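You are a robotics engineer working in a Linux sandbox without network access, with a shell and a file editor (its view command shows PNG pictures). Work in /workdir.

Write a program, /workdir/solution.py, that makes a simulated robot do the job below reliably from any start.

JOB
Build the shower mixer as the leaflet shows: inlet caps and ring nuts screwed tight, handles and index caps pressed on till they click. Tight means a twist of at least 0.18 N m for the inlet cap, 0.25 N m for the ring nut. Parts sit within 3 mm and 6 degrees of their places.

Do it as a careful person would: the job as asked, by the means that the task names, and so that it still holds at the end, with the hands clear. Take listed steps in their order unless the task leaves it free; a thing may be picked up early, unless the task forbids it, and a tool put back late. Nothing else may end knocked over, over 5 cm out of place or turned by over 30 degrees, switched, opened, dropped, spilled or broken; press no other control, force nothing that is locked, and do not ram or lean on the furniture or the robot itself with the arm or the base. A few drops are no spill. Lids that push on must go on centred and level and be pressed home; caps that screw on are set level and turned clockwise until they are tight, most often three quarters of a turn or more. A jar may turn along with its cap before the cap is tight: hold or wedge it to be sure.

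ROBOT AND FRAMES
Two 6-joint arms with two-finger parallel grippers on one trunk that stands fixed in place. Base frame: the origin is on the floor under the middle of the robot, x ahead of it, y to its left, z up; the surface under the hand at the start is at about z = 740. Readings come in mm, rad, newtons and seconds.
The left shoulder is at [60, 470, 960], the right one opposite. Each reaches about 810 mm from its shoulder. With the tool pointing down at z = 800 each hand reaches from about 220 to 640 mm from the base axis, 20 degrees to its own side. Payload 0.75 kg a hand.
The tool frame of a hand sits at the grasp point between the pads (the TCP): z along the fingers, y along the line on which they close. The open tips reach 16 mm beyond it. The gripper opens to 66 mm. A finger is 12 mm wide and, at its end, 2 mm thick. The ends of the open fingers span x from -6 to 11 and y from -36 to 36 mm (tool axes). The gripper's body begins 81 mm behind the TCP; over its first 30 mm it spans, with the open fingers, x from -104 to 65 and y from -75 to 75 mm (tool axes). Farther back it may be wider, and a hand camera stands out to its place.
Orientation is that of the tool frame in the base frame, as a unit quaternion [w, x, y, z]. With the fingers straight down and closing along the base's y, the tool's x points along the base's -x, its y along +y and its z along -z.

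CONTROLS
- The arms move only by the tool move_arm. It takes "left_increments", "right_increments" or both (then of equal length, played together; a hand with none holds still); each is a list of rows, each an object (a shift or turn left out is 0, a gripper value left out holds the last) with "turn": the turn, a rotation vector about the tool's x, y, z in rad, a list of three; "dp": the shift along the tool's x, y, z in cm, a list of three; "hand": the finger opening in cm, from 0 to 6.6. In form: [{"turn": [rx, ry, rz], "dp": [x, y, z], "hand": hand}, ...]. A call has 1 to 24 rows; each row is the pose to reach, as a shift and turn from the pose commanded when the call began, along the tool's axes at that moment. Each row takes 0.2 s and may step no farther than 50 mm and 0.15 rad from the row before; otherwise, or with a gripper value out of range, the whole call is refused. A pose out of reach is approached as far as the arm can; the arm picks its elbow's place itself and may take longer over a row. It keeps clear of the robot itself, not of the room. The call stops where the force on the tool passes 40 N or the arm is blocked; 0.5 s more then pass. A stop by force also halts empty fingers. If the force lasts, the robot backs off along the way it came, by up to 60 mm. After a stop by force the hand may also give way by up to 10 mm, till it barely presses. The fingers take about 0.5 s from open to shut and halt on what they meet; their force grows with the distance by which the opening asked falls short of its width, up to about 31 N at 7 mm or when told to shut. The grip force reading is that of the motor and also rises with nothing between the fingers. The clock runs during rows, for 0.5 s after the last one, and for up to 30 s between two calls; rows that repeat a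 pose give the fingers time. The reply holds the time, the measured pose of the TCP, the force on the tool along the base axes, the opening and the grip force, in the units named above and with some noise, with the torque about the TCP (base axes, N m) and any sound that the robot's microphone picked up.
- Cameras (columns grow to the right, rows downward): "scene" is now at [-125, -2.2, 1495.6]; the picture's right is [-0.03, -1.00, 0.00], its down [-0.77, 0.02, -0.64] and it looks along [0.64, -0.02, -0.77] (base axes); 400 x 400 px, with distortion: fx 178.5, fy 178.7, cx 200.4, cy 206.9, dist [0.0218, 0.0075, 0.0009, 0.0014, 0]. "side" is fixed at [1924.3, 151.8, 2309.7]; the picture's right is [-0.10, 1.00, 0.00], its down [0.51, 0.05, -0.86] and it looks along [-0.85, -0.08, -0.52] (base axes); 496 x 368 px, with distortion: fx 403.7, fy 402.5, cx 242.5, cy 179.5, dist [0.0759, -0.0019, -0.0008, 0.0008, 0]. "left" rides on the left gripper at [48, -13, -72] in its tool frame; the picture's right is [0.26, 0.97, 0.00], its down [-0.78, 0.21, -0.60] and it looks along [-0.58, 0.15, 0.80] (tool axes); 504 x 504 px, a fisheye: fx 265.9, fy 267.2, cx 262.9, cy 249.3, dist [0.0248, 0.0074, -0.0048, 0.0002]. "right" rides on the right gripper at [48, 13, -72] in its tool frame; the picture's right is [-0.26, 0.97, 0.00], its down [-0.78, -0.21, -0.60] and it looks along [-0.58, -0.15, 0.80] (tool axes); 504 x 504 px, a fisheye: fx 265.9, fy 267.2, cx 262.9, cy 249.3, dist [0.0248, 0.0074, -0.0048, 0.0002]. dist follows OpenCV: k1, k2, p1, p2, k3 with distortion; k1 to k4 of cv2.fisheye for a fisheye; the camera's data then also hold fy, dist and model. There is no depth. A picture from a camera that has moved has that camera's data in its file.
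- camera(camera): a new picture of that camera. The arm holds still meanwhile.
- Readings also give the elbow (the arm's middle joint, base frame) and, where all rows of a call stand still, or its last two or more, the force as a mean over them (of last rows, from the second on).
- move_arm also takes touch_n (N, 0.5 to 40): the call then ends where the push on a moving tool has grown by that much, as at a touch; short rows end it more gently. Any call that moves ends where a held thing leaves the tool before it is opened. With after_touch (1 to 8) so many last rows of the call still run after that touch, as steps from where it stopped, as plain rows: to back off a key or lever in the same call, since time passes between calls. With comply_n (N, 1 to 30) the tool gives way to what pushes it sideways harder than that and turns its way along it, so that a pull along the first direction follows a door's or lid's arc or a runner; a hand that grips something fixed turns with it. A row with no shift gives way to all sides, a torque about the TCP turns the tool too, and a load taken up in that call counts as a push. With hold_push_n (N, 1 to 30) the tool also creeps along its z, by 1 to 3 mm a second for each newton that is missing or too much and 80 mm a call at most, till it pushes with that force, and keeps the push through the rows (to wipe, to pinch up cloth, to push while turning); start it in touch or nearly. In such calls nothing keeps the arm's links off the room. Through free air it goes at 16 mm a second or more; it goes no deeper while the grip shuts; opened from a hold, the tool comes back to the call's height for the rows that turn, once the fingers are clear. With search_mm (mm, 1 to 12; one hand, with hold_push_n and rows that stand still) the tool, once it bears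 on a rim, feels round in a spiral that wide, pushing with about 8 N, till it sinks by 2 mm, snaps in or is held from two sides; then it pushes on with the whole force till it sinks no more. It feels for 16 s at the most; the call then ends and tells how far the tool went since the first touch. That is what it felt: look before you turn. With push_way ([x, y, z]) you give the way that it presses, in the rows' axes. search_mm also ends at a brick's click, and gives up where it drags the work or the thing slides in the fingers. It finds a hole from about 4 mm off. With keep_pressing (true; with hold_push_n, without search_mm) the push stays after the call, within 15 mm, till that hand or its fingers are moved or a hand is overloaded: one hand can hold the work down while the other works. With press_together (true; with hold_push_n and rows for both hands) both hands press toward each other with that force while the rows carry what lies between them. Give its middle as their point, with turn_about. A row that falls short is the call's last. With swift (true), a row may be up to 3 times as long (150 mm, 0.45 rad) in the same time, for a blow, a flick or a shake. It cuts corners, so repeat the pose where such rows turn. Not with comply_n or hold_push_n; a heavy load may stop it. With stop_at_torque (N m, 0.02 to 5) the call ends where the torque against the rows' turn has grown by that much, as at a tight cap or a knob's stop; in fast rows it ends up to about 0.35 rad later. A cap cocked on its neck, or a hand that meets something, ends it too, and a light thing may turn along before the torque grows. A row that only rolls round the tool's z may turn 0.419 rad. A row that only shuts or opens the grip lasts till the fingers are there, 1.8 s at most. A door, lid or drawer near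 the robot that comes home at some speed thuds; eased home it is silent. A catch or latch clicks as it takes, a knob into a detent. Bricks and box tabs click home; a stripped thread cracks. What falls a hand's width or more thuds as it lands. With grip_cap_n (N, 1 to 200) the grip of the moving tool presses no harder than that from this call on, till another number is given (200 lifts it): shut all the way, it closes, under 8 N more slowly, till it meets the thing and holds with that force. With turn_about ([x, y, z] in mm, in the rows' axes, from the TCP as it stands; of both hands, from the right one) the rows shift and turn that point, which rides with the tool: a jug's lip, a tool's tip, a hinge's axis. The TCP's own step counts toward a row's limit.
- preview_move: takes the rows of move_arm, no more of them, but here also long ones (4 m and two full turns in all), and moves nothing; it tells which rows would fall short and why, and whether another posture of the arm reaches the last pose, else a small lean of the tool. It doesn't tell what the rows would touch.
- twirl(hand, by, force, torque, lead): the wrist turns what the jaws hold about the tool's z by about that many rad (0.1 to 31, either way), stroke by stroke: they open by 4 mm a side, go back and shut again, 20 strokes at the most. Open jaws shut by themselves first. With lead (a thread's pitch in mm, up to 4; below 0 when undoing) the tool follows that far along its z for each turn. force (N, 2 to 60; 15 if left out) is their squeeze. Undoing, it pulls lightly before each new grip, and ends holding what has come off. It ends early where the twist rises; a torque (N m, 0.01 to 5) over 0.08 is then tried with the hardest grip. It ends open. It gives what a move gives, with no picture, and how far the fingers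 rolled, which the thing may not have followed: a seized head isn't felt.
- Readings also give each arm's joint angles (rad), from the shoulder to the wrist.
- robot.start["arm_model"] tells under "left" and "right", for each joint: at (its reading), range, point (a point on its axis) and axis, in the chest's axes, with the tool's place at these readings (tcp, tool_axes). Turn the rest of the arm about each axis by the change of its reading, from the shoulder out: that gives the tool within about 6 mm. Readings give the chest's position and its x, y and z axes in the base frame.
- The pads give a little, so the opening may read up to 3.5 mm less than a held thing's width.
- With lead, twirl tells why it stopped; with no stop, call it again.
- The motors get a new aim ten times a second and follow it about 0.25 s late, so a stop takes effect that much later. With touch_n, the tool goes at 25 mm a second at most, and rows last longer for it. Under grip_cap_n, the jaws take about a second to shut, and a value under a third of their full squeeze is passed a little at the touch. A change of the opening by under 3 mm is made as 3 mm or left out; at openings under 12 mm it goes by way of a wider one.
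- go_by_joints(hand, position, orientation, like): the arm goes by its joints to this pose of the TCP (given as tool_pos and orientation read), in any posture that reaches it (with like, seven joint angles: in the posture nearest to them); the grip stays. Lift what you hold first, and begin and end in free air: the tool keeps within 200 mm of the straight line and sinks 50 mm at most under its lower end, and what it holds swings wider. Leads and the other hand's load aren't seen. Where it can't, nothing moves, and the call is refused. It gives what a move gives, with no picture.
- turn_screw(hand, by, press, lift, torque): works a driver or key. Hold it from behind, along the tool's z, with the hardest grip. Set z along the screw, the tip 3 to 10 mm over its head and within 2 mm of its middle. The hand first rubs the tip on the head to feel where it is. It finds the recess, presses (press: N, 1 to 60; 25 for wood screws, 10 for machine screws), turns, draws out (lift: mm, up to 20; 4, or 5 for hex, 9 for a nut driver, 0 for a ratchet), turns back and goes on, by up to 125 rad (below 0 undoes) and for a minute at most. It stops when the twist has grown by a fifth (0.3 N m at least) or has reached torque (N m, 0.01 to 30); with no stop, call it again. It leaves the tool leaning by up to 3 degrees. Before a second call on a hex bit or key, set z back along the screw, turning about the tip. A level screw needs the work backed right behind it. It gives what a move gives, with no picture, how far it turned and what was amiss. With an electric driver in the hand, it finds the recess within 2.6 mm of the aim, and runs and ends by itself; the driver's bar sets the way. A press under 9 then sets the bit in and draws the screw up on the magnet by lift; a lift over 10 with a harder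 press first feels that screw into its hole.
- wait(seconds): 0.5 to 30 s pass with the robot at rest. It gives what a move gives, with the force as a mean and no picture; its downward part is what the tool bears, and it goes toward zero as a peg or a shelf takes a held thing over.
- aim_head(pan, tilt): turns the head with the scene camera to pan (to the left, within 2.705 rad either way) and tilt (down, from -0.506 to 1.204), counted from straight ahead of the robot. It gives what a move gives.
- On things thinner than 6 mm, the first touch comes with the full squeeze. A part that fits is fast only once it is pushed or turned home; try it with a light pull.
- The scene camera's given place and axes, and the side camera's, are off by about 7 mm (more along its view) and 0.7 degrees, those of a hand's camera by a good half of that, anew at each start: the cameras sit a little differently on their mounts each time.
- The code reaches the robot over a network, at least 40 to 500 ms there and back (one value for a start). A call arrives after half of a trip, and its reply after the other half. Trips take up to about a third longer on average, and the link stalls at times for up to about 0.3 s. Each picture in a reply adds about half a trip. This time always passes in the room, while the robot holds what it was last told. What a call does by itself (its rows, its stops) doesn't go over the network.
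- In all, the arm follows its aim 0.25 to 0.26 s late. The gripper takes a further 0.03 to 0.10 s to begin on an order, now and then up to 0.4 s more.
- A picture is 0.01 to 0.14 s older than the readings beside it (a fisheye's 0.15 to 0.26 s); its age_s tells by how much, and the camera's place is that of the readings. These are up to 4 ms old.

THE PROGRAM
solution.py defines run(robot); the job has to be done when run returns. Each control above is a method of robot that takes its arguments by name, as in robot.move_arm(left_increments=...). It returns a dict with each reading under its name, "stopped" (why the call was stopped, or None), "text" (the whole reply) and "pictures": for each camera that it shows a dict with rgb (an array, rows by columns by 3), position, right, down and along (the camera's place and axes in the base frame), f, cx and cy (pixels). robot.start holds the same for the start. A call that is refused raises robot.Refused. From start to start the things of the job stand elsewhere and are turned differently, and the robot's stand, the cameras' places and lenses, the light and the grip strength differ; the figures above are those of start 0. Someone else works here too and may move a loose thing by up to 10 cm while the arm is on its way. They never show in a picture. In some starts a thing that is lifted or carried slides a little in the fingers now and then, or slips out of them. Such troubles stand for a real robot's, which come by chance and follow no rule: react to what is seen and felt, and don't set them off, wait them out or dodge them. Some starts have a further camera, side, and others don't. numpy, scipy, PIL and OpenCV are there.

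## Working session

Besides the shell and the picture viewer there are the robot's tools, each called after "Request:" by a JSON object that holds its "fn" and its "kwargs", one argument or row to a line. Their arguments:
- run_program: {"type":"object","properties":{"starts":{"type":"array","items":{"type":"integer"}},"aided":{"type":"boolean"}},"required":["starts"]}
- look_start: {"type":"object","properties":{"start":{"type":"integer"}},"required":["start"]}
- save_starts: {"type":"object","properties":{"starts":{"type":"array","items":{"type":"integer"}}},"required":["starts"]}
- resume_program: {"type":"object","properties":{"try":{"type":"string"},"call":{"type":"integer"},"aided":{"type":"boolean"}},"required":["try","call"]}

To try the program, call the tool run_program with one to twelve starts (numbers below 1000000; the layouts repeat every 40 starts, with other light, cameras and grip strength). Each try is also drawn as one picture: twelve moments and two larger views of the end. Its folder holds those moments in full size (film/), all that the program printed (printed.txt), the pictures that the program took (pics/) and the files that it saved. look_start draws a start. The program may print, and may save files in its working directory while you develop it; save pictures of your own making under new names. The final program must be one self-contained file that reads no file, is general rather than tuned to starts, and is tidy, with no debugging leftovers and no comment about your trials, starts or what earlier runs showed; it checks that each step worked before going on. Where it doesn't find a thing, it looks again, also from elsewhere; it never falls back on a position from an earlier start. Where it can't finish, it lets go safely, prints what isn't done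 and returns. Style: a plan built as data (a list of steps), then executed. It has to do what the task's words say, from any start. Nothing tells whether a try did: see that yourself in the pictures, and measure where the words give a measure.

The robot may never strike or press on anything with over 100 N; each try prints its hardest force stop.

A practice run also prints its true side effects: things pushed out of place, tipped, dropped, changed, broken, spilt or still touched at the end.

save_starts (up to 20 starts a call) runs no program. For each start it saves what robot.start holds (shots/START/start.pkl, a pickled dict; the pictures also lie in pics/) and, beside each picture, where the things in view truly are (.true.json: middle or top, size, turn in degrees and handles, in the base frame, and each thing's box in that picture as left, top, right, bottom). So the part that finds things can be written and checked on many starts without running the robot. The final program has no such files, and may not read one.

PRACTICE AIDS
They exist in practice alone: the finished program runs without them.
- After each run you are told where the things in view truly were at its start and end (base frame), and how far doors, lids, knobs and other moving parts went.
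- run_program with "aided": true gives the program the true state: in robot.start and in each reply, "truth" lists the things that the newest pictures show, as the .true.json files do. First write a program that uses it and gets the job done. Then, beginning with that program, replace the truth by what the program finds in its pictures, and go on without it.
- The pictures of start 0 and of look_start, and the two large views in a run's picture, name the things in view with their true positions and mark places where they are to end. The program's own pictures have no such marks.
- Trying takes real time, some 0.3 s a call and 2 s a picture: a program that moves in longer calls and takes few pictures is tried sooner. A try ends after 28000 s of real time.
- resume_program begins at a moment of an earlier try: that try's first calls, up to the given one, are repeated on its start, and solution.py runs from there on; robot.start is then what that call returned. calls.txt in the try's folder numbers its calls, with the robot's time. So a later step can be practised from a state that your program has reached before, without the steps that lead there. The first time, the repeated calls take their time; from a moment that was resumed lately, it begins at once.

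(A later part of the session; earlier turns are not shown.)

Request:
{"fn": "run_program", "kwargs": {
  "starts": [53,54,55,56,57,58,59,60,61,62,63,50],
  "aided": true
}}

```text
start 53: the program ran to its end; ended at 1463 s after 961 calls; force stops 0; side effects: none; picture: runs/026_start53/film.png
truly, at the start (base frame, mm): mixer body middle [553.0, 9.0, 769.0], turned 87.0 degrees; mesh strainer middle [458.0, 408.0, 755.0], turned -94.0 degrees; red cartridge middle [535.0, 362.0, 774.0], turned -94.0 degrees; chrome sleeve middle [545.0, -199.0, 762.0], turned -95.0 degrees; mesh strainer middle [454.0, 353.0, 755.0], turned -94.0 degrees; blue cartridge middle [542.0, 310.0, 774.0], turned -147.0 degrees; chrome sleeve middle [530.0, -362.0, 762.0], turned -95.0 degrees; cover plate middle [620.0, -288.0, 749.0], turned -95.0 degrees; inlet cap middle [450.0, 298.0, 754.0], turned -94.0 degrees; ring nut middle [615.0, 356.0, 752.0], turned -94.0 degrees; red handle middle [464.0, -234.0, 759.0], turned -95.0 degrees; red index cap middle [441.0, -174.0, 749.0], turned -95.0 degrees; inlet cap middle [446.0, 236.0, 754.0], turned -94.0 degrees; ring nut middle [608.0, 266.0, 752.0], turned -94.0 degrees; blue handle middle [457.0, -314.0, 759.0], turned -95.0 degrees; blue index cap middle [424.0, -369.0, 749.0], turned -95.0 degrees
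truly, at the end (base frame, mm): mixer body middle [330.0, 24.0, 769.0], turned 128.0 degrees; red cartridge middle [356.0, -9.0, 800.0], turned -141.0 degrees; chrome sleeve middle [357.0, -8.0, 794.0], turned -66.0 degrees; blue cartridge middle [304.0, 57.0, 800.0], turned 173.0 degrees; chrome sleeve middle [305.0, 57.0, 794.0], turned -42.0 degrees; cover plate middle [331.0, 25.0, 797.0], turned -51.0 degrees; inlet cap middle [367.0, 53.0, 783.0], turned -150.0 degrees; ring nut middle [304.0, 57.0, 795.0], turned -177.0 degrees; red handle middle [356.0, -9.0, 829.0], turned -68.0 degrees; red index cap middle [356.0, -9.0, 845.0], turned -75.0 degrees; inlet cap middle [294.0, -5.0, 783.0], turned -162.0 degrees; ring nut middle [356.0, -9.0, 795.0], turned -168.0 degrees; blue handle middle [304.0, 57.0, 829.0], turned -51.0 degrees; blue index cap middle [304.0, 57.0, 845.0], turned -44.0 degrees; cartridge tray middle [537.0, 317.0, 746.0], turned -94.0 degrees; trim tray middle [533.0, -280.0, 746.0], turned -95.0 degrees
mesh strainer: the mesh strainer is no longer where it was
The mixer is built.

start 54: the program ran to its end; ended at 1608 s after 910 calls; force stops 0; side effects: none; picture: runs/026_start54/film.png
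truly, at the start (base frame, mm): mixer body middle [502.0, 30.0, 769.0], turned 100.0 degrees; mesh strainer middle [458.0, 396.0, 755.0], turned -92.0 degrees; red cartridge middle [536.0, 353.0, 774.0], turned -92.0 degrees; chrome sleeve middle [546.0, -193.0, 762.0], turned -92.0 degrees; mesh strainer middle [456.0, 341.0, 755.0], turned -92.0 degrees; blue cartridge middle [566.0, 306.0, 774.0], turned 154.0 degrees; chrome sleeve middle [540.0, -356.0, 762.0], turned -92.0 degrees; cover plate middle [626.0, -278.0, 749.0], turned -92.0 degrees; inlet cap middle [454.0, 286.0, 754.0], turned -92.0 degrees; ring nut middle [616.0, 350.0, 752.0], turned -92.0 degrees; red handle middle [467.0, -232.0, 759.0], turned -92.0 degrees; red index cap middle [442.0, -173.0, 749.0], turned -92.0 degrees; inlet cap middle [451.0, 224.0, 754.0], turned -92.0 degrees; ring nut middle [613.0, 260.0, 752.0], turned -92.0 degrees; blue handle middle [465.0, -312.0, 759.0], turned -92.0 degrees; blue index cap middle [434.0, -369.0, 749.0], turned -92.0 degrees
truly, at the end (base frame, mm): mixer body middle [308.0, 3.0, 769.0], turned 163.0 degrees; red cartridge middle [348.0, -9.0, 800.0], turned -138.0 degrees; chrome sleeve middle [348.0, -9.0, 794.0], turned -64.0 degrees; blue cartridge middle [268.0, 15.0, 800.0], turned 105.0 degrees; chrome sleeve middle [268.0, 16.0, 794.0], turned -39.0 degrees; cover plate middle [307.0, 3.0, 797.0], turned 163.0 degrees; inlet cap middle [294.0, -42.0, 783.0], turned -168.0 degrees; ring nut middle [267.0, 15.0, 795.0], turned -165.0 degrees; red handle middle [348.0, -9.0, 829.0], turned -64.0 degrees; red index cap middle [348.0, -9.0, 845.0], turned -72.0 degrees; inlet cap middle [321.0, 48.0, 783.0], turned -152.0 degrees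; ring nut middle [348.0, -10.0, 795.0], turned -164.0 degrees; blue handle middle [268.0, 15.0, 829.0], turned -47.0 degrees; blue index cap middle [268.0, 15.0, 845.0], turned -41.0 degrees; cartridge tray middle [540.0, 308.0, 746.0], turned -92.0 degrees; trim tray middle [538.0, -274.0, 746.0], turned -92.0 degrees
The mixer is built.

start 55: the program ran to its end; ended at 1766 s after 972 calls; force stops 0; side effects: none; picture: runs/026_start55/film.png
truly, at the start (base frame, mm): mixer body middle [550.0, 60.0, 769.0], turned -165.0 degrees; mesh strainer middle [465.0, 415.0, 755.0], turned -90.0 degrees; red cartridge middle [559.0, 366.0, 774.0], turned -70.0 degrees; chrome sleeve middle [522.0, -178.0, 762.0], turned -84.0 degrees; mesh strainer middle [465.0, 360.0, 755.0], turned -90.0 degrees; blue cartridge middle [545.0, 285.0, 774.0], turned -90.0 degrees; chrome sleeve middle [540.0, -341.0, 762.0], turned -84.0 degrees; cover plate middle [614.0, -250.0, 749.0], turned -84.0 degrees; inlet cap middle [465.0, 305.0, 754.0], turned -90.0 degrees; ring nut middle [625.0, 375.0, 752.0], turned -90.0 degrees; red handle middle [450.0, -229.0, 759.0], turned -84.0 degrees; red index cap middle [416.0, -174.0, 749.0], turned -84.0 degrees; inlet cap middle [465.0, 243.0, 754.0], turned -90.0 degrees; ring nut middle [625.0, 285.0, 752.0], turned -90.0 degrees; blue handle middle [459.0, -308.0, 759.0], turned -84.0 degrees; blue index cap middle [438.0, -369.0, 749.0], turned -84.0 degrees
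truly, at the end (base frame, mm): mixer body middle [291.0, 6.0, 769.0], turned -166.0 degrees; red cartridge middle [331.0, 16.0, 800.0], turned -118.0 degrees; chrome sleeve middle [331.0, 15.0, 794.0], turned -55.0 degrees; blue cartridge middle [250.0, -4.0, 800.0], turned -141.0 degrees; chrome sleeve middle [249.0, -4.0, 794.0], turned -31.0 degrees; cover plate middle [290.0, 5.0, 797.0], turned -167.0 degrees; inlet cap middle [280.0, 52.0, 783.0], turned -178.0 degrees; ring nut middle [332.0, 16.0, 795.0], turned -173.0 degrees; red handle middle [331.0, 16.0, 829.0], turned -51.0 degrees; red index cap middle [331.0, 16.0, 845.0], turned -61.0 degrees; inlet cap middle [302.0, -39.0, 783.0], turned -157.0 degrees; ring nut middle [250.0, -4.0, 795.0], turned -179.0 degrees; blue handle middle [250.0, -4.0, 829.0], turned -38.0 degrees; blue index cap middle [250.0, -4.0, 845.0], turned -31.0 degrees; trim tray middle [526.0, -261.0, 746.0], turned -83.0 degrees; cartridge tray middle [550.0, 330.0, 746.0], turned -90.0 degrees
The mixer is built.

start 56: the program ran to its end; ended at 1516 s after 1017 calls; force stops 0; side effects: none; picture: runs/026_start56/film.png
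truly, at the start (base frame, mm): mixer body middle [607.0, 110.0, 769.0], turned -32.0 degrees; mesh strainer middle [514.0, 468.0, 755.0], turned -94.0 degrees; red cartridge middle [620.0, 398.0, 774.0], turned 149.0 degrees; chrome sleeve middle [599.0, -136.0, 762.0], turned -97.0 degrees; mesh strainer middle [510.0, 413.0, 755.0], turned -94.0 degrees; blue cartridge middle [574.0, 385.0, 774.0], turned -9.0 degrees; chrome sleeve middle [578.0, -298.0, 762.0], turned -97.0 degrees; cover plate middle [671.0, -228.0, 749.0], turned -97.0 degrees; inlet cap middle [506.0, 358.0, 754.0], turned -94.0 degrees; ring nut middle [670.0, 417.0, 752.0], turned -94.0 degrees; red handle middle [517.0, -168.0, 759.0], turned -97.0 degrees; red index cap middle [497.0, -106.0, 749.0], turned -97.0 degrees; inlet cap middle [502.0, 296.0, 754.0], turned -94.0 degrees; ring nut middle [664.0, 327.0, 752.0], turned -94.0 degrees; blue handle middle [507.0, -247.0, 759.0], turned -97.0 degrees; blue index cap middle [472.0, -301.0, 749.0], turned -97.0 degrees
truly, at the end (base frame, mm): mixer body middle [317.0, 8.0, 769.0], turned 11.0 degrees; red cartridge middle [276.0, 0.0, 800.0], turned 90.0 degrees; chrome sleeve middle [359.0, 17.0, 794.0], turned -65.0 degrees; blue cartridge middle [358.0, 16.0, 800.0], turned -55.0 degrees; chrome sleeve middle [276.0, 1.0, 794.0], turned -49.0 degrees; cover plate middle [318.0, 10.0, 797.0], turned -169.0 degrees; inlet cap middle [308.0, 54.0, 783.0], turned -176.0 degrees; ring nut middle [358.0, 16.0, 795.0], turned -176.0 degrees; red handle middle [276.0, 0.0, 829.0], turned -65.0 degrees; red index cap middle [276.0, 0.0, 845.0], turned -72.0 degrees; inlet cap middle [326.0, -38.0, 783.0], turned -180.0 degrees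; ring nut middle [276.0, 0.0, 795.0], turned -180.0 degrees; blue handle middle [358.0, 16.0, 829.0], turned -65.0 degrees; blue index cap middle [358.0, 16.0, 845.0], turned -61.0 degrees; cartridge tray middle [593.0, 377.0, 746.0], turned -94.0 degrees; trim tray middle [583.0, -216.0, 746.0], turned -97.0 degrees
The mixer is built.

start 57: the program ran to its end; ended at 1797 s after 1001 calls; force stops 0; side effects: none; picture: runs/026_start57/film.png
truly, at the start (base frame, mm): mixer body middle [534.0, -2.0, 769.0], turned 145.0 degrees; mesh strainer middle [462.0, 428.0, 755.0], turned -94.0 degrees; red cartridge middle [502.0, 359.0, 774.0], turned 139.0 degrees; chrome sleeve middle [557.0, -194.0, 762.0], turned -92.0 degrees; mesh strainer middle [458.0, 373.0, 755.0], turned -94.0 degrees; blue cartridge middle [553.0, 342.0, 774.0], turned -18.0 degrees; chrome sleeve middle [552.0, -358.0, 762.0], turned -92.0 degrees; cover plate middle [637.0, -278.0, 749.0], turned -92.0 degrees; inlet cap middle [454.0, 318.0, 754.0], turned -94.0 degrees; ring nut middle [619.0, 376.0, 752.0], turned -94.0 degrees; red handle middle [479.0, -233.0, 759.0], turned -92.0 degrees; red index cap middle [452.0, -175.0, 749.0], turned -92.0 degrees; inlet cap middle [449.0, 256.0, 754.0], turned -94.0 degrees; ring nut middle [612.0, 286.0, 752.0], turned -94.0 degrees; blue handle middle [476.0, -313.0, 759.0], turned -92.0 degrees; blue index cap middle [446.0, -370.0, 749.0], turned -92.0 degrees
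truly, at the end (base frame, mm): mixer body middle [302.0, 24.0, 769.0], turned 150.0 degrees; mesh strainer middle [279.0, -17.0, 779.0], turned -150.0 degrees; red cartridge middle [339.0, 3.0, 800.0], turned 91.0 degrees; chrome sleeve middle [266.0, 44.0, 794.0], turned -53.0 degrees; mesh strainer middle [326.0, 64.0, 779.0], turned -138.0 degrees; blue cartridge middle [266.0, 45.0, 800.0], turned -69.0 degrees; chrome sleeve middle [339.0, 2.0, 794.0], turned -41.0 degrees; cover plate middle [303.0, 23.0, 797.0], turned -30.0 degrees; inlet cap middle [326.0, 64.0, 783.0], turned -174.0 degrees; ring nut middle [266.0, 45.0, 795.0], turned 178.0 degrees; red handle middle [339.0, 3.0, 829.0], turned -62.0 degrees; red index cap middle [339.0, 3.0, 845.0], turned -69.0 degrees; inlet cap middle [279.0, -17.0, 783.0], turned -158.0 degrees; ring nut middle [339.0, 3.0, 795.0], turned -170.0 degrees; blue handle middle [266.0, 45.0, 829.0], turned -44.0 degrees; blue index cap middle [266.0, 45.0, 846.0], turned -39.0 degrees
inlet cap: the inlet cap sits too high
The mixer is built.

start 58: the program ran to its end; ended at 637 s after 392 calls; force stops 2, the hardest at 40 N; side effects: none; picture: runs/026_start58/film.png
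truly, at the start (base frame, mm): mixer body middle [555.0, -29.0, 769.0], turned 156.0 degrees; mesh strainer middle [456.0, 318.0, 755.0], turned -90.0 degrees; red cartridge middle [558.0, 215.0, 774.0], turned -86.0 degrees; chrome sleeve middle [529.0, -302.0, 762.0], turned -88.0 degrees; mesh strainer middle [456.0, 263.0, 755.0], turned -90.0 degrees; blue cartridge middle [501.0, 204.0, 774.0], turned 16.0 degrees; chrome sleeve middle [534.0, -466.0, 762.0], turned -88.0 degrees; cover plate middle [615.0, -381.0, 749.0], turned -88.0 degrees; inlet cap middle [456.0, 208.0, 754.0], turned -90.0 degrees; ring nut middle [616.0, 279.0, 752.0], turned -90.0 degrees; red handle middle [454.0, -346.0, 759.0], turned -88.0 degrees; red index cap middle [424.0, -289.0, 749.0], turned -88.0 degrees; inlet cap middle [457.0, 146.0, 754.0], turned -90.0 degrees; ring nut middle [616.0, 189.0, 752.0], turned -90.0 degrees; blue handle middle [456.0, -426.0, 759.0], turned -88.0 degrees; blue index cap middle [430.0, -485.0, 749.0], turned -88.0 degrees
truly, at the end (base frame, mm): mixer body middle [312.0, -6.0, 769.0], turned 157.0 degrees; mesh strainer middle [294.0, -49.0, 779.0], turned -126.0 degrees; red cartridge middle [559.0, 214.0, 774.0], turned -86.0 degrees; chrome sleeve middle [529.0, -302.0, 762.0], turned -88.0 degrees; blue cartridge middle [502.0, 204.0, 774.0], turned 16.0 degrees; chrome sleeve middle [534.0, -466.0, 762.0], turned -88.0 degrees; cover plate middle [615.0, -381.0, 749.0], turned -88.0 degrees; inlet cap middle [435.0, 83.0, 754.0], turned -133.0 degrees; ring nut middle [616.0, 279.0, 752.0], turned -89.0 degrees; red handle middle [454.0, -346.0, 759.0], turned -88.0 degrees; red index cap middle [424.0, -289.0, 749.0],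 turned -88.0 degrees; inlet cap middle [330.0, 37.0, 783.0], turned -139.0 degrees; ring nut middle [617.0, 189.0, 752.0], turned -89.0 degrees; blue handle middle [456.0, -426.0, 759.0], turned -88.0 degrees; blue index cap middle [430.0, -485.0, 749.0], turned -88.0 degrees; trim tray middle [527.0, -384.0, 746.0], turned -88.0 degrees
mesh strainer: the mesh strainer is no longer where it was
inlet cap: the inlet cap sits too high
inlet cap: the left arm was stopped: stopped in row 6 (left hand): the held thing left the tool; the commanded pose is now the measured one
inlet cap: the left arm was stopped: stopped in row 1 (left hand): the held thing left the tool; the commanded pose is now the measured one
inlet cap: the left arm was stopped: stopped in row 2 (left hand): the force on the tool passed its limit at 40 N (the readings are from after the stop); the commanded pose is now the measured one
inlet cap: the inlet cap is no longer where it was
inlet cap: the inlet cap is no longer where it was
inlet cap: the left arm was stopped: stopped in row 2 (left hand): the force on the tool passed its limit at 40 N (the readings are from after the stop); the commanded pose is now the measured one
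inlet cap: the inlet cap is no longer where it was
inlet cap: the fingers did not close on the inlet cap
Not done: inlet cap, red cartridge, blue cartridge, ring nut, ring nut, chrome sleeve, chrome sleeve, cover plate, red handle, blue handle, red index cap, blue index cap

start 59: the program ran to its end; ended at 1753 s after 989 calls; force stops 0; side effects: none; picture: runs/026_start59/film.png
truly, at the start (base frame, mm): mixer body middle [497.0, 76.0, 769.0], turned -21.0 degrees; mesh strainer middle [465.0, 415.0, 755.0], turned -90.0 degrees; red cartridge middle [545.0, 375.0, 774.0], turned -90.0 degrees; chrome sleeve middle [545.0, -173.0, 762.0], turned -89.0 degrees; mesh strainer middle [465.0, 360.0, 755.0], turned -90.0 degrees; blue cartridge middle [536.0, 300.0, 774.0], turned 61.0 degrees; chrome sleeve middle [547.0, -337.0, 762.0], turned -89.0 degrees; cover plate middle [629.0, -254.0, 749.0], turned -89.0 degrees; inlet cap middle [465.0, 305.0, 754.0], turned -90.0 degrees; ring nut middle [625.0, 375.0, 752.0], turned -90.0 degrees; red handle middle [469.0, -216.0, 759.0], turned -89.0 degrees; red index cap middle [440.0, -158.0, 749.0], turned -89.0 degrees; inlet cap middle [465.0, 243.0, 754.0], turned -90.0 degrees; ring nut middle [625.0, 285.0, 752.0], turned -90.0 degrees; blue handle middle [470.0, -296.0, 759.0], turned -89.0 degrees; blue index cap middle [442.0, -354.0, 749.0], turned -89.0 degrees
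truly, at the end (base frame, mm): mixer body middle [302.0, 29.0, 769.0], turned 1.0 degrees; red cartridge middle [260.0, 29.0, 800.0], turned -144.0 degrees; chrome sleeve middle [260.0, 28.0, 794.0], turned -52.0 degrees; blue cartridge middle [344.0, 30.0, 800.0], turned 23.0 degrees; chrome sleeve middle [344.0, 30.0, 794.0], turned -43.0 degrees; cover plate middle [301.0, 28.0, 797.0], turned -179.0 degrees; inlet cap middle [301.0, 76.0, 783.0], turned -165.0 degrees; ring nut middle [344.0, 30.0, 795.0], turned -170.0 degrees; red handle middle [260.0, 29.0, 829.0], turned -53.0 degrees; red index cap middle [260.0, 29.0, 845.0], turned -60.0 degrees; inlet cap middle [303.0, -18.0, 783.0], turned -154.0 degrees; ring nut middle [260.0, 28.0, 795.0], turned -170.0 degrees; blue handle middle [344.0, 30.0, 829.0], turned -52.0 degrees; blue index cap middle [344.0, 30.0, 845.0], turned -45.0 degrees; cartridge tray middle [550.0, 330.0, 746.0], turned -90.0 degrees; trim tray middle [541.0, -255.0, 746.0], turned -89.0 degrees
The mixer is built.

start 60: the program ran to its end; ended at 1433 s after 903 calls; force stops 0; side effects: none; picture: runs/026_start60/film.png
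truly, at the start (base frame, mm): mixer body middle [534.0, 39.0, 769.0], turned 96.0 degrees; mesh strainer middle [465.0, 415.0, 755.0], turned -90.0 degrees; red cartridge middle [528.0, 357.0, 774.0], turned -22.0 degrees; chrome sleeve middle [549.0, -205.0, 762.0], turned -98.0 degrees; mesh strainer middle [465.0, 360.0, 755.0], turned -90.0 degrees; blue cartridge middle [575.0, 284.0, 774.0], turned -131.0 degrees; chrome sleeve middle [525.0, -368.0, 762.0], turned -98.0 degrees; cover plate middle [619.0, -298.0, 749.0], turned -98.0 degrees; inlet cap middle [465.0, 305.0, 754.0], turned -90.0 degrees; ring nut middle [625.0, 375.0, 752.0], turned -90.0 degrees; red handle middle [467.0, -236.0, 759.0], turned -98.0 degrees; red index cap middle [448.0, -174.0, 749.0], turned -98.0 degrees; inlet cap middle [465.0, 243.0, 754.0], turned -90.0 degrees; ring nut middle [625.0, 285.0, 752.0], turned -90.0 degrees; blue handle middle [455.0, -315.0, 759.0], turned -98.0 degrees; blue index cap middle [419.0, -368.0, 749.0], turned -98.0 degrees
truly, at the end (base frame, mm): mixer body middle [313.0, 7.0, 769.0], turned 156.0 degrees; red cartridge middle [352.0, -10.0, 800.0], turned -119.0 degrees; chrome sleeve middle [352.0, -10.0, 794.0], turned -69.0 degrees; blue cartridge middle [275.0, 24.0, 800.0], turned -173.0 degrees; chrome sleeve middle [275.0, 24.0, 794.0], turned -45.0 degrees; cover plate middle [313.0, 6.0, 797.0], turned 156.0 degrees; inlet cap middle [294.0, -36.0, 783.0], turned -162.0 degrees; ring nut middle [352.0, -10.0, 795.0], turned -175.0 degrees; red handle middle [352.0, -10.0, 829.0], turned -71.0 degrees; red index cap middle [352.0, -10.0, 845.0], turned -78.0 degrees; inlet cap middle [332.0, 50.0, 783.0], turned -154.0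 degrees; ring nut middle [275.0, 24.0, 795.0], turned -179.0 degrees; blue handle middle [275.0, 24.0, 829.0], turned -53.0 degrees; blue index cap middle [275.0, 24.0, 846.0], turned -48.0 degrees; cartridge tray middle [550.0, 330.0, 746.0], turned -90.0 degrees; trim tray middle [532.0, -286.0, 746.0], turned -98.0 degrees
red cartridge: the left arm was stopped: stopped in row 6 (left hand): the held thing left the tool; the commanded pose is now the measured one
The mixer is built.

start 61: the program ran to its end; ended at 1845 s after 937 calls; force stops 0; side effects: none; picture: runs/026_start61/film.png
truly, at the start (base frame, mm): mixer body middle [545.0, -35.0, 769.0], turned 30.0 degrees; mesh strainer middle [509.0, 350.0, 755.0], turned -90.0 degrees; red cartridge middle [589.0, 310.0, 774.0], turned -90.0 degrees; chrome sleeve middle [604.0, -254.0, 762.0], turned -90.0 degrees; mesh strainer middle [509.0, 295.0, 755.0], turned -90.0 degrees; blue cartridge middle [551.0, 238.0, 774.0], turned 23.0 degrees; chrome sleeve middle [605.0, -418.0, 762.0], turned -90.0 degrees; cover plate middle [688.0, -336.0, 749.0], turned -90.0 degrees; inlet cap middle [510.0, 240.0, 754.0], turned -90.0 degrees; ring nut middle [669.0, 311.0, 752.0], turned -90.0 degrees; red handle middle [528.0, -296.0, 759.0], turned -90.0 degrees; red index cap middle [499.0, -238.0, 749.0], turned -90.0 degrees; inlet cap middle [510.0, 178.0, 754.0], turned -90.0 degrees; ring nut middle [670.0, 221.0, 752.0], turned -90.0 degrees; blue handle middle [528.0, -376.0, 759.0], turned -90.0 degrees; blue index cap middle [500.0, -434.0, 749.0], turned -90.0 degrees
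truly, at the end (base frame, mm): mixer body middle [290.0, 3.0, 769.0], turned 16.0 degrees; red cartridge middle [249.0, -9.0, 800.0], turned -143.0 degrees; chrome sleeve middle [330.0, 13.0, 794.0], turned -50.0 degrees; blue cartridge middle [330.0, 13.0, 800.0], turned -9.0 degrees; chrome sleeve middle [249.0, -9.0, 794.0], turned -28.0 degrees; cover plate middle [289.0, 1.0, 797.0], turned -164.0 degrees; inlet cap middle [302.0, -43.0, 783.0], turned -178.0 degrees; ring nut middle [330.0, 14.0, 795.0], turned -173.0 degrees; red handle middle [249.0, -9.0, 829.0], turned -42.0 degrees; red index cap middle [249.0, -9.0, 845.0], turned -50.0 degrees; inlet cap middle [277.0, 48.0, 783.0], turned -145.0 degrees; ring nut middle [249.0, -9.0, 795.0], turned -173.0 degrees; blue handle middle [330.0, 13.0, 829.0], turned -41.0 degrees; blue index cap middle [330.0, 13.0, 845.0], turned -35.0 degrees; cartridge tray middle [595.0, 265.0, 746.0], turned -90.0 degrees; trim tray middle [600.0, -336.0, 746.0], turned -90.0 degrees
The mixer is built.

start 62: the program ran to its end; ended at 1789 s after 885 calls; force stops 0; side effects: none; picture: runs/026_start62/film.png
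truly, at the start (base frame, mm): mixer body middle [469.0, 39.0, 769.0], turned -30.0 degrees; mesh strainer middle [456.0, 423.0, 755.0], turned -89.0 degrees; red cartridge middle [509.0, 289.0, 774.0], turned -84.0 degrees; chrome sleeve middle [550.0, -173.0, 762.0], turned -100.0 degrees; mesh strainer middle [456.0, 368.0, 755.0], turned -89.0 degrees; blue cartridge middle [550.0, 332.0, 774.0], turned 40.0 degrees; chrome sleeve middle [521.0, -334.0, 762.0], turned -100.0 degrees; cover plate middle [617.0, -269.0, 749.0], turned -100.0 degrees; inlet cap middle [457.0, 313.0, 754.0], turned -89.0 degrees; ring nut middle [616.0, 385.0, 752.0], turned -89.0 degrees; red handle middle [467.0, -201.0, 759.0], turned -100.0 degrees; red index cap middle [449.0, -139.0, 749.0], turned -100.0 degrees; inlet cap middle [458.0, 251.0, 754.0], turned -89.0 degrees; ring nut middle [617.0, 295.0, 752.0], turned -89.0 degrees; blue handle middle [452.0, -279.0, 759.0], turned -100.0 degrees; blue index cap middle [414.0, -331.0, 749.0], turned -100.0 degrees
truly, at the end (base frame, mm): mixer body middle [295.0, 24.0, 769.0], turned -9.0 degrees; red cartridge middle [254.0, 31.0, 800.0], turned -125.0 degrees; chrome sleeve middle [337.0, 18.0, 794.0], turned -70.0 degrees; blue cartridge middle [337.0, 17.0, 800.0], turned -3.0 degrees; chrome sleeve middle [254.0, 31.0, 794.0], turned -47.0 degrees; cover plate middle [295.0, 24.0, 797.0], turned 171.0 degrees; inlet cap middle [303.0, 70.0, 783.0], turned -153.0 degrees; ring nut middle [254.0, 30.0, 795.0], turned -166.0 degrees; red handle middle [254.0, 31.0, 829.0], turned -65.0 degrees; red index cap middle [254.0, 30.0, 846.0], turned -72.0 degrees; inlet cap middle [288.0, -22.0, 783.0], turned -158.0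 degrees; ring nut middle [337.0, 17.0, 795.0], turned -167.0 degrees; blue handle middle [337.0, 17.0, 829.0], turned -65.0 degrees; blue index cap middle [337.0, 17.0, 845.0], turned -61.0 degrees; cartridge tray middle [542.0, 339.0, 746.0], turned -89.0 degrees; trim tray middle [530.0, -253.0, 746.0], turned -100.0 degrees
The mixer is built.

start 63: the program ran to its end; ended at 1529 s after 906 calls; force stops 0; side effects: none; picture: runs/026_start63/film.png
truly, at the start (base frame, mm): mixer body middle [545.0, 27.0, 769.0], turned 35.0 degrees; mesh strainer middle [465.0, 415.0, 755.0], turned -90.0 degrees; red cartridge middle [499.0, 366.0, 774.0], turned 78.0 degrees; chrome sleeve middle [554.0, -186.0, 762.0], turned -93.0 degrees; mesh strainer middle [465.0, 360.0, 755.0], turned -90.0 degrees; blue cartridge middle [530.0, 311.0, 774.0], turned 68.0 degrees; chrome sleeve middle [545.0, -350.0, 762.0], turned -93.0 degrees; cover plate middle [632.0, -272.0, 749.0], turned -93.0 degrees; inlet cap middle [465.0, 305.0, 754.0], turned -90.0 degrees; ring nut middle [625.0, 375.0, 752.0], turned -90.0 degrees; red handle middle [474.0, -224.0, 759.0], turned -93.0 degrees; red index cap middle [450.0, -165.0, 749.0], turned -93.0 degrees; inlet cap middle [465.0, 243.0, 754.0], turned -90.0 degrees; ring nut middle [625.0, 285.0, 752.0], turned -90.0 degrees; blue handle middle [470.0, -304.0, 759.0], turned -93.0 degrees; blue index cap middle [439.0, -360.0, 749.0], turned -93.0 degrees
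truly, at the end (base frame, mm): mixer body middle [300.0, 11.0, 769.0], turned 25.0 degrees; red cartridge middle [261.0, -7.0, 800.0], turned 25.0 degrees; chrome sleeve middle [337.0, 29.0, 794.0], turned -62.0 degrees; blue cartridge middle [338.0, 29.0, 800.0], turned 27.0 degrees; chrome sleeve middle [261.0, -7.0, 794.0], turned -41.0 degrees; cover plate middle [299.0, 10.0, 797.0], turned -155.0 degrees; inlet cap middle [320.0, -32.0, 783.0], turned -151.0 degrees; ring nut middle [337.0, 29.0, 795.0], turned -173.0 degrees; red handle middle [261.0, -7.0, 829.0], turned -57.0 degrees; red index cap middle [261.0, -7.0, 845.0], turned -64.0 degrees; inlet cap middle [279.0, 53.0, 783.0], turned -155.0 degrees; ring nut middle [262.0, -7.0, 795.0], turned -172.0 degrees; blue handle middle [338.0, 29.0, 829.0], turned -53.0 degrees; blue index cap middle [338.0, 29.0, 845.0], turned -48.0 degrees; cartridge tray middle [550.0, 330.0, 746.0], turned -90.0 degrees; trim tray middle [544.0, -268.0, 746.0], turned -93.0 degrees
The mixer is built.

start 50: the program ran to its end; ended at 1729 s after 986 calls; force stops 0; side effects: none; picture: runs/026_start50/film.png
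truly, at the start (base frame, mm): mixer body middle [565.0, 70.0, 769.0], turned 11.0 degrees; mesh strainer middle [464.0, 421.0, 755.0], turned -94.0 degrees; red cartridge middle [512.0, 359.0, 774.0], turned 79.0 degrees; chrome sleeve middle [536.0, -190.0, 762.0], turned -90.0 degrees; mesh strainer middle [460.0, 366.0, 755.0], turned -94.0 degrees; blue cartridge middle [554.0, 282.0, 774.0], turned -109.0 degrees; chrome sleeve middle [537.0, -354.0, 762.0], turned -90.0 degrees; cover plate middle [620.0, -271.0, 749.0], turned -90.0 degrees; inlet cap middle [456.0, 311.0, 754.0], turned -94.0 degrees; ring nut middle [620.0, 370.0, 752.0], turned -94.0 degrees; red handle middle [459.0, -232.0, 759.0], turned -90.0 degrees; red index cap middle [431.0, -175.0, 749.0], turned -90.0 degrees; inlet cap middle [452.0, 250.0, 754.0], turned -94.0 degrees; ring nut middle [614.0, 280.0, 752.0], turned -94.0 degrees; blue handle middle [460.0, -312.0, 759.0], turned -90.0 degrees; blue index cap middle [432.0, -371.0, 749.0], turned -90.0 degrees
truly, at the end (base frame, mm): mixer body middle [304.0, 16.0, 769.0], turned 12.0 degrees; red cartridge middle [263.0, 7.0, 800.0], turned 26.0 degrees; chrome sleeve middle [262.0, 8.0, 794.0], turned -53.0 degrees; blue cartridge middle [345.0, 25.0, 800.0], turned -145.0 degrees; chrome sleeve middle [345.0, 26.0, 794.0], turned -43.0 degrees; cover plate middle [303.0, 17.0, 797.0], turned -168.0 degrees; inlet cap middle [294.0, 62.0, 783.0], turned -178.0 degrees; ring nut middle [345.0, 25.0, 795.0], turned -179.0 degrees; red handle middle [263.0, 7.0, 829.0], turned -53.0 degrees; red index cap middle [263.0, 7.0, 845.0], turned -60.0 degrees; inlet cap middle [314.0, -30.0, 783.0], turned -167.0 degrees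; ring nut middle [263.0, 7.0, 795.0], turned 138.0 degrees; blue handle middle [345.0, 25.0, 829.0], turned -49.0 degrees; blue index cap middle [345.0, 25.0, 845.0], turned -45.0 degrees; cartridge tray middle [542.0, 331.0, 746.0], turned -94.0 degrees; trim tray middle [532.0, -272.0, 746.0], turned -90.0 degrees
inlet cap: the inlet cap sits too high
ring nut: the ring nut is no longer where it was
The mixer is built.
```

```bash
cd /workdir; grep -v -E 'drift|settle|sees|regrip' runs/026_start58/log.txt | sed -n '1,200p' | cut -c1-230 | awk '$1>=150'
```

```text
150       held fit 0.34 0.27 [ 0.5 -0.  -0.3 -0.5  0.1  0. ] 26.8
150       body fit 0.64 466 [ 0.4 -0.4 -0.2 -0. ]
155    mate [ 0.4 -0.4 -2.3] [-11.7  18.3  10.3] q34 [-0.9 68.6] swing 0.0
156    mate [ 1.2 -2.3 -2.5] [-8.1 13.5  8.4]
161       body fit 0.62 611 [-0.2  0.4  0.2  0.2]
161    height 43.17 0.38 93 [0.07, 0.08, 0.16, 0.18] TRUE off [-3.9  3.3] z [34. 62.] tilt 11 yaw -115.0 body [311.  -6.] 158
163       body fit 0.55 554 [-0.2  0.1 -0.1  0.2]
163    height 38.42 0.3 92 [0.08, 0.09, 0.09, 0.07] TRUE off [-3.9  3.3] z [34. 62.] tilt 11 yaw -115.0 body [311.  -6.] 158
165       body fit 0.69 627 [-0.2  0.4  0.4 -0.2]
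165    height 43.33 0.5 93 [0.19, 0.2, 0.23, 0.23] TRUE off [-3.9  3.3] z [34. 62.] tilt 11 yaw -115.0 body [311.  -6.] 158
165 TROUBLE the inlet cap sits too high TRUE off [-3.9  3.3] z [34. 62.] tilt 11 yaw -115.0 body [311.  -6.] 158
170       body fit 0.62 603 [-0.1 -0.4 -0.7 -0.1]
170    height 42.3 0.33 93 [0.1, 0.1, 0.12, 0.12] TRUE off [-3.9  3.3] z [34. 62.] tilt 11 yaw -115.0 body [311.  -6.] 158
172       body fit 0.53 560 [ 0.4 -0.3  0.3  0.2]
172    height 31.42 0.34 93 [0.08, 0.07, 0.08, 0.06] TRUE off [-3.9  3.3] z [34. 62.] tilt 11 yaw -115.0 body [311.  -6.] 158
174       body fit 0.67 613 [-0.3  0.3  0.3 -0.1]
174    height 42.66 0.48 93 [0.17, 0.19, 0.21, 0.2] TRUE off [-3.9  3.3] z [34. 62.] tilt 11 yaw -115.0 body [311.  -6.] 158
179    gap 26.8
180    CALL move_arm {} | stopped in row 6 (left hand): the held thing left the tool; the commanded pose is now the measured one
180 TROUBLE the left arm was stopped: stopped in row 6 (left hand): the held thing left the tool; the commanded pose is now the measured one TRUE off [-0.6  0.4] z [37. 58.] tilt 0 yaw -116.0 body [311.  -6.] 158
183    part fit 0.75 [456.  213.  743.5]
185    part fit 0.7 [-1.5 -0.2  0.9] lean 0.12 swing -0.8
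190    gap 26.6
192       held fit 0.73 0.37 [ 0.4 -0.4  0.5 -0.5  0.5 -0. ] 26.6
194       held fit 0.65 0.62 [-0.1 -0.  -0.  -0.4  0.1 -0. ] 26.6
196       held fit 0.35 0.33 [ 0.2 -0.  -0.1 -0.4  0.8  0. ] 26.6
196       body fit 0.61 555 [ 0.2 -0.3 -0.1 -0.1]
198       held fit 0.26 0.18 [ 0.7  0.3  0.1 -0.4  0.1 -0. ] 26.6
198       body fit 0.63 521 [-0.  -0.1 -0.4 -0.2]
205    CALL move_arm {} | stopped in row 1 (left hand): the held thing left the tool; the commanded pose is now the measured one
205 TROUBLE the left arm was stopped: stopped in row 1 (left hand): the held thing left the tool; the commanded pose is now the measured one TRUE off [-0.6  0.4] z [37. 58.] tilt 0 yaw -141.0 body [312.  -6.] 158
211       body fit 0.62 559 [ 0.4 -0.2  0.1  0.2]
211    height 38.09 0.71 93 [0.44, 0.44, 0.45, 0.45] TRUE off [-0.6  0.4] z [37. 58.] tilt 0 yaw -133.0 body [312.  -6.] 158
214 MOVED inlet cap [434.0, 85.0, 754.0] [737.0, 770.0] tilt 90 from [456. 208. 754.]
265    CALL move_arm {'stop_at_torque': 0.12} | stopped in row 5 (left hand): the torque grew by the amount asked; the commanded pose is now the measured one
280       peek TRUE off [0.2 0.4] z [33. 54.] tilt 0 yaw -136.0 body [312.  -6.] 157
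300       peek TRUE off [0.2 0.4] z [33. 54.] tilt 0 yaw -139.0 body [312.  -6.] 157
300    twists 0.33 0.34
304       body fit 0.63 572 [ 0.4  0.2  0.1 -0.4]
304    height 33.41 0.61 93 [0.33, 0.33, 0.22, 0.22] TRUE off [0.2 0.4] z [33. 54.] tilt 0 yaw -139.0 body [312.  -6.] 157
305 DONE 4 inlet cap t=500 TRUE off [0.2 0.4] z [33. 54.] tilt 0 yaw -139.0 body [312.  -6.] 157
321    part fit 0.52 [434.1  89.3 742.4]
323    part fit 0.48 [ 1.  -0.4  0.2] lean 0.12 swing 0.0
333    CALL move_arm {} | stopped in row 2 (left hand): the force on the tool passed its limit at 40 N (the readings are from after the stop); the commanded pose is now the measured one
333 TROUBLE the left arm was stopped: stopped in row 2 (left hand): the force on the tool passed its limit at 40 N (the readings are from after the stop); the commanded pose is now the measured one TRUE off [  0.2 -93.6] z [33. 54
339    part fit 0.49 [434.3  89.3 742.2]
341    part fit 0.28 [-0.8 -0.1 -0.3] lean 0.12 swing 0.8
341 TROUBLE the inlet cap is no longer where it was TRUE off [  0.2 -93.6] z [33. 54.] tilt 0 yaw -139.0 body [312.  -6.] 157
346    part fit 0.5 [434.3  89.1 742.8]
348    part fit 0.28 [ 1.6  0.3 -0.7] lean 0.12 swing -0.8
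348 TROUBLE the inlet cap is no longer where it was TRUE off [  0.2 -93.6] z [33. 54.] tilt 0 yaw -139.0 body [312.  -6.] 157
353    part fit 0.49 [434.3  89.5 742.6]
355    part fit 0.46 [ 0.5 -0.4  0. ] lean 0.12 swing 0.0
366    CALL move_arm {} | stopped in row 2 (left hand): the force on the tool passed its limit at 40 N (the readings are from after the stop); the commanded pose is now the measured one
366 TROUBLE the left arm was stopped: stopped in row 2 (left hand): the force on the tool passed its limit at 40 N (the readings are from after the stop); the commanded pose is now the measured one TRUE off [  0.2 -93.6] z [33. 54
372    part fit 0.51 [434.1  88.8 742.8]
374    part fit 0.25 [-0.3  0.8  0.3] lean 0.12 swing 0.8
374 TROUBLE the inlet cap is no longer where it was TRUE off [  0.2 -93.6] z [33. 54.] tilt 0 yaw -139.0 body [312.  -6.] 157
379    part fit 0.49 [434.3  89.1 742.7]
381    part fit 0.31 [ 1.9 -0.4 -0.7] lean 0.12 swing -0.8
387    gap 31.5
387 TROUBLE the fingers did not close on the inlet cap TRUE off [  0.2 -93.6] z [33. 54.] tilt 0 yaw -139.0 body [312.  -6.] 157
```

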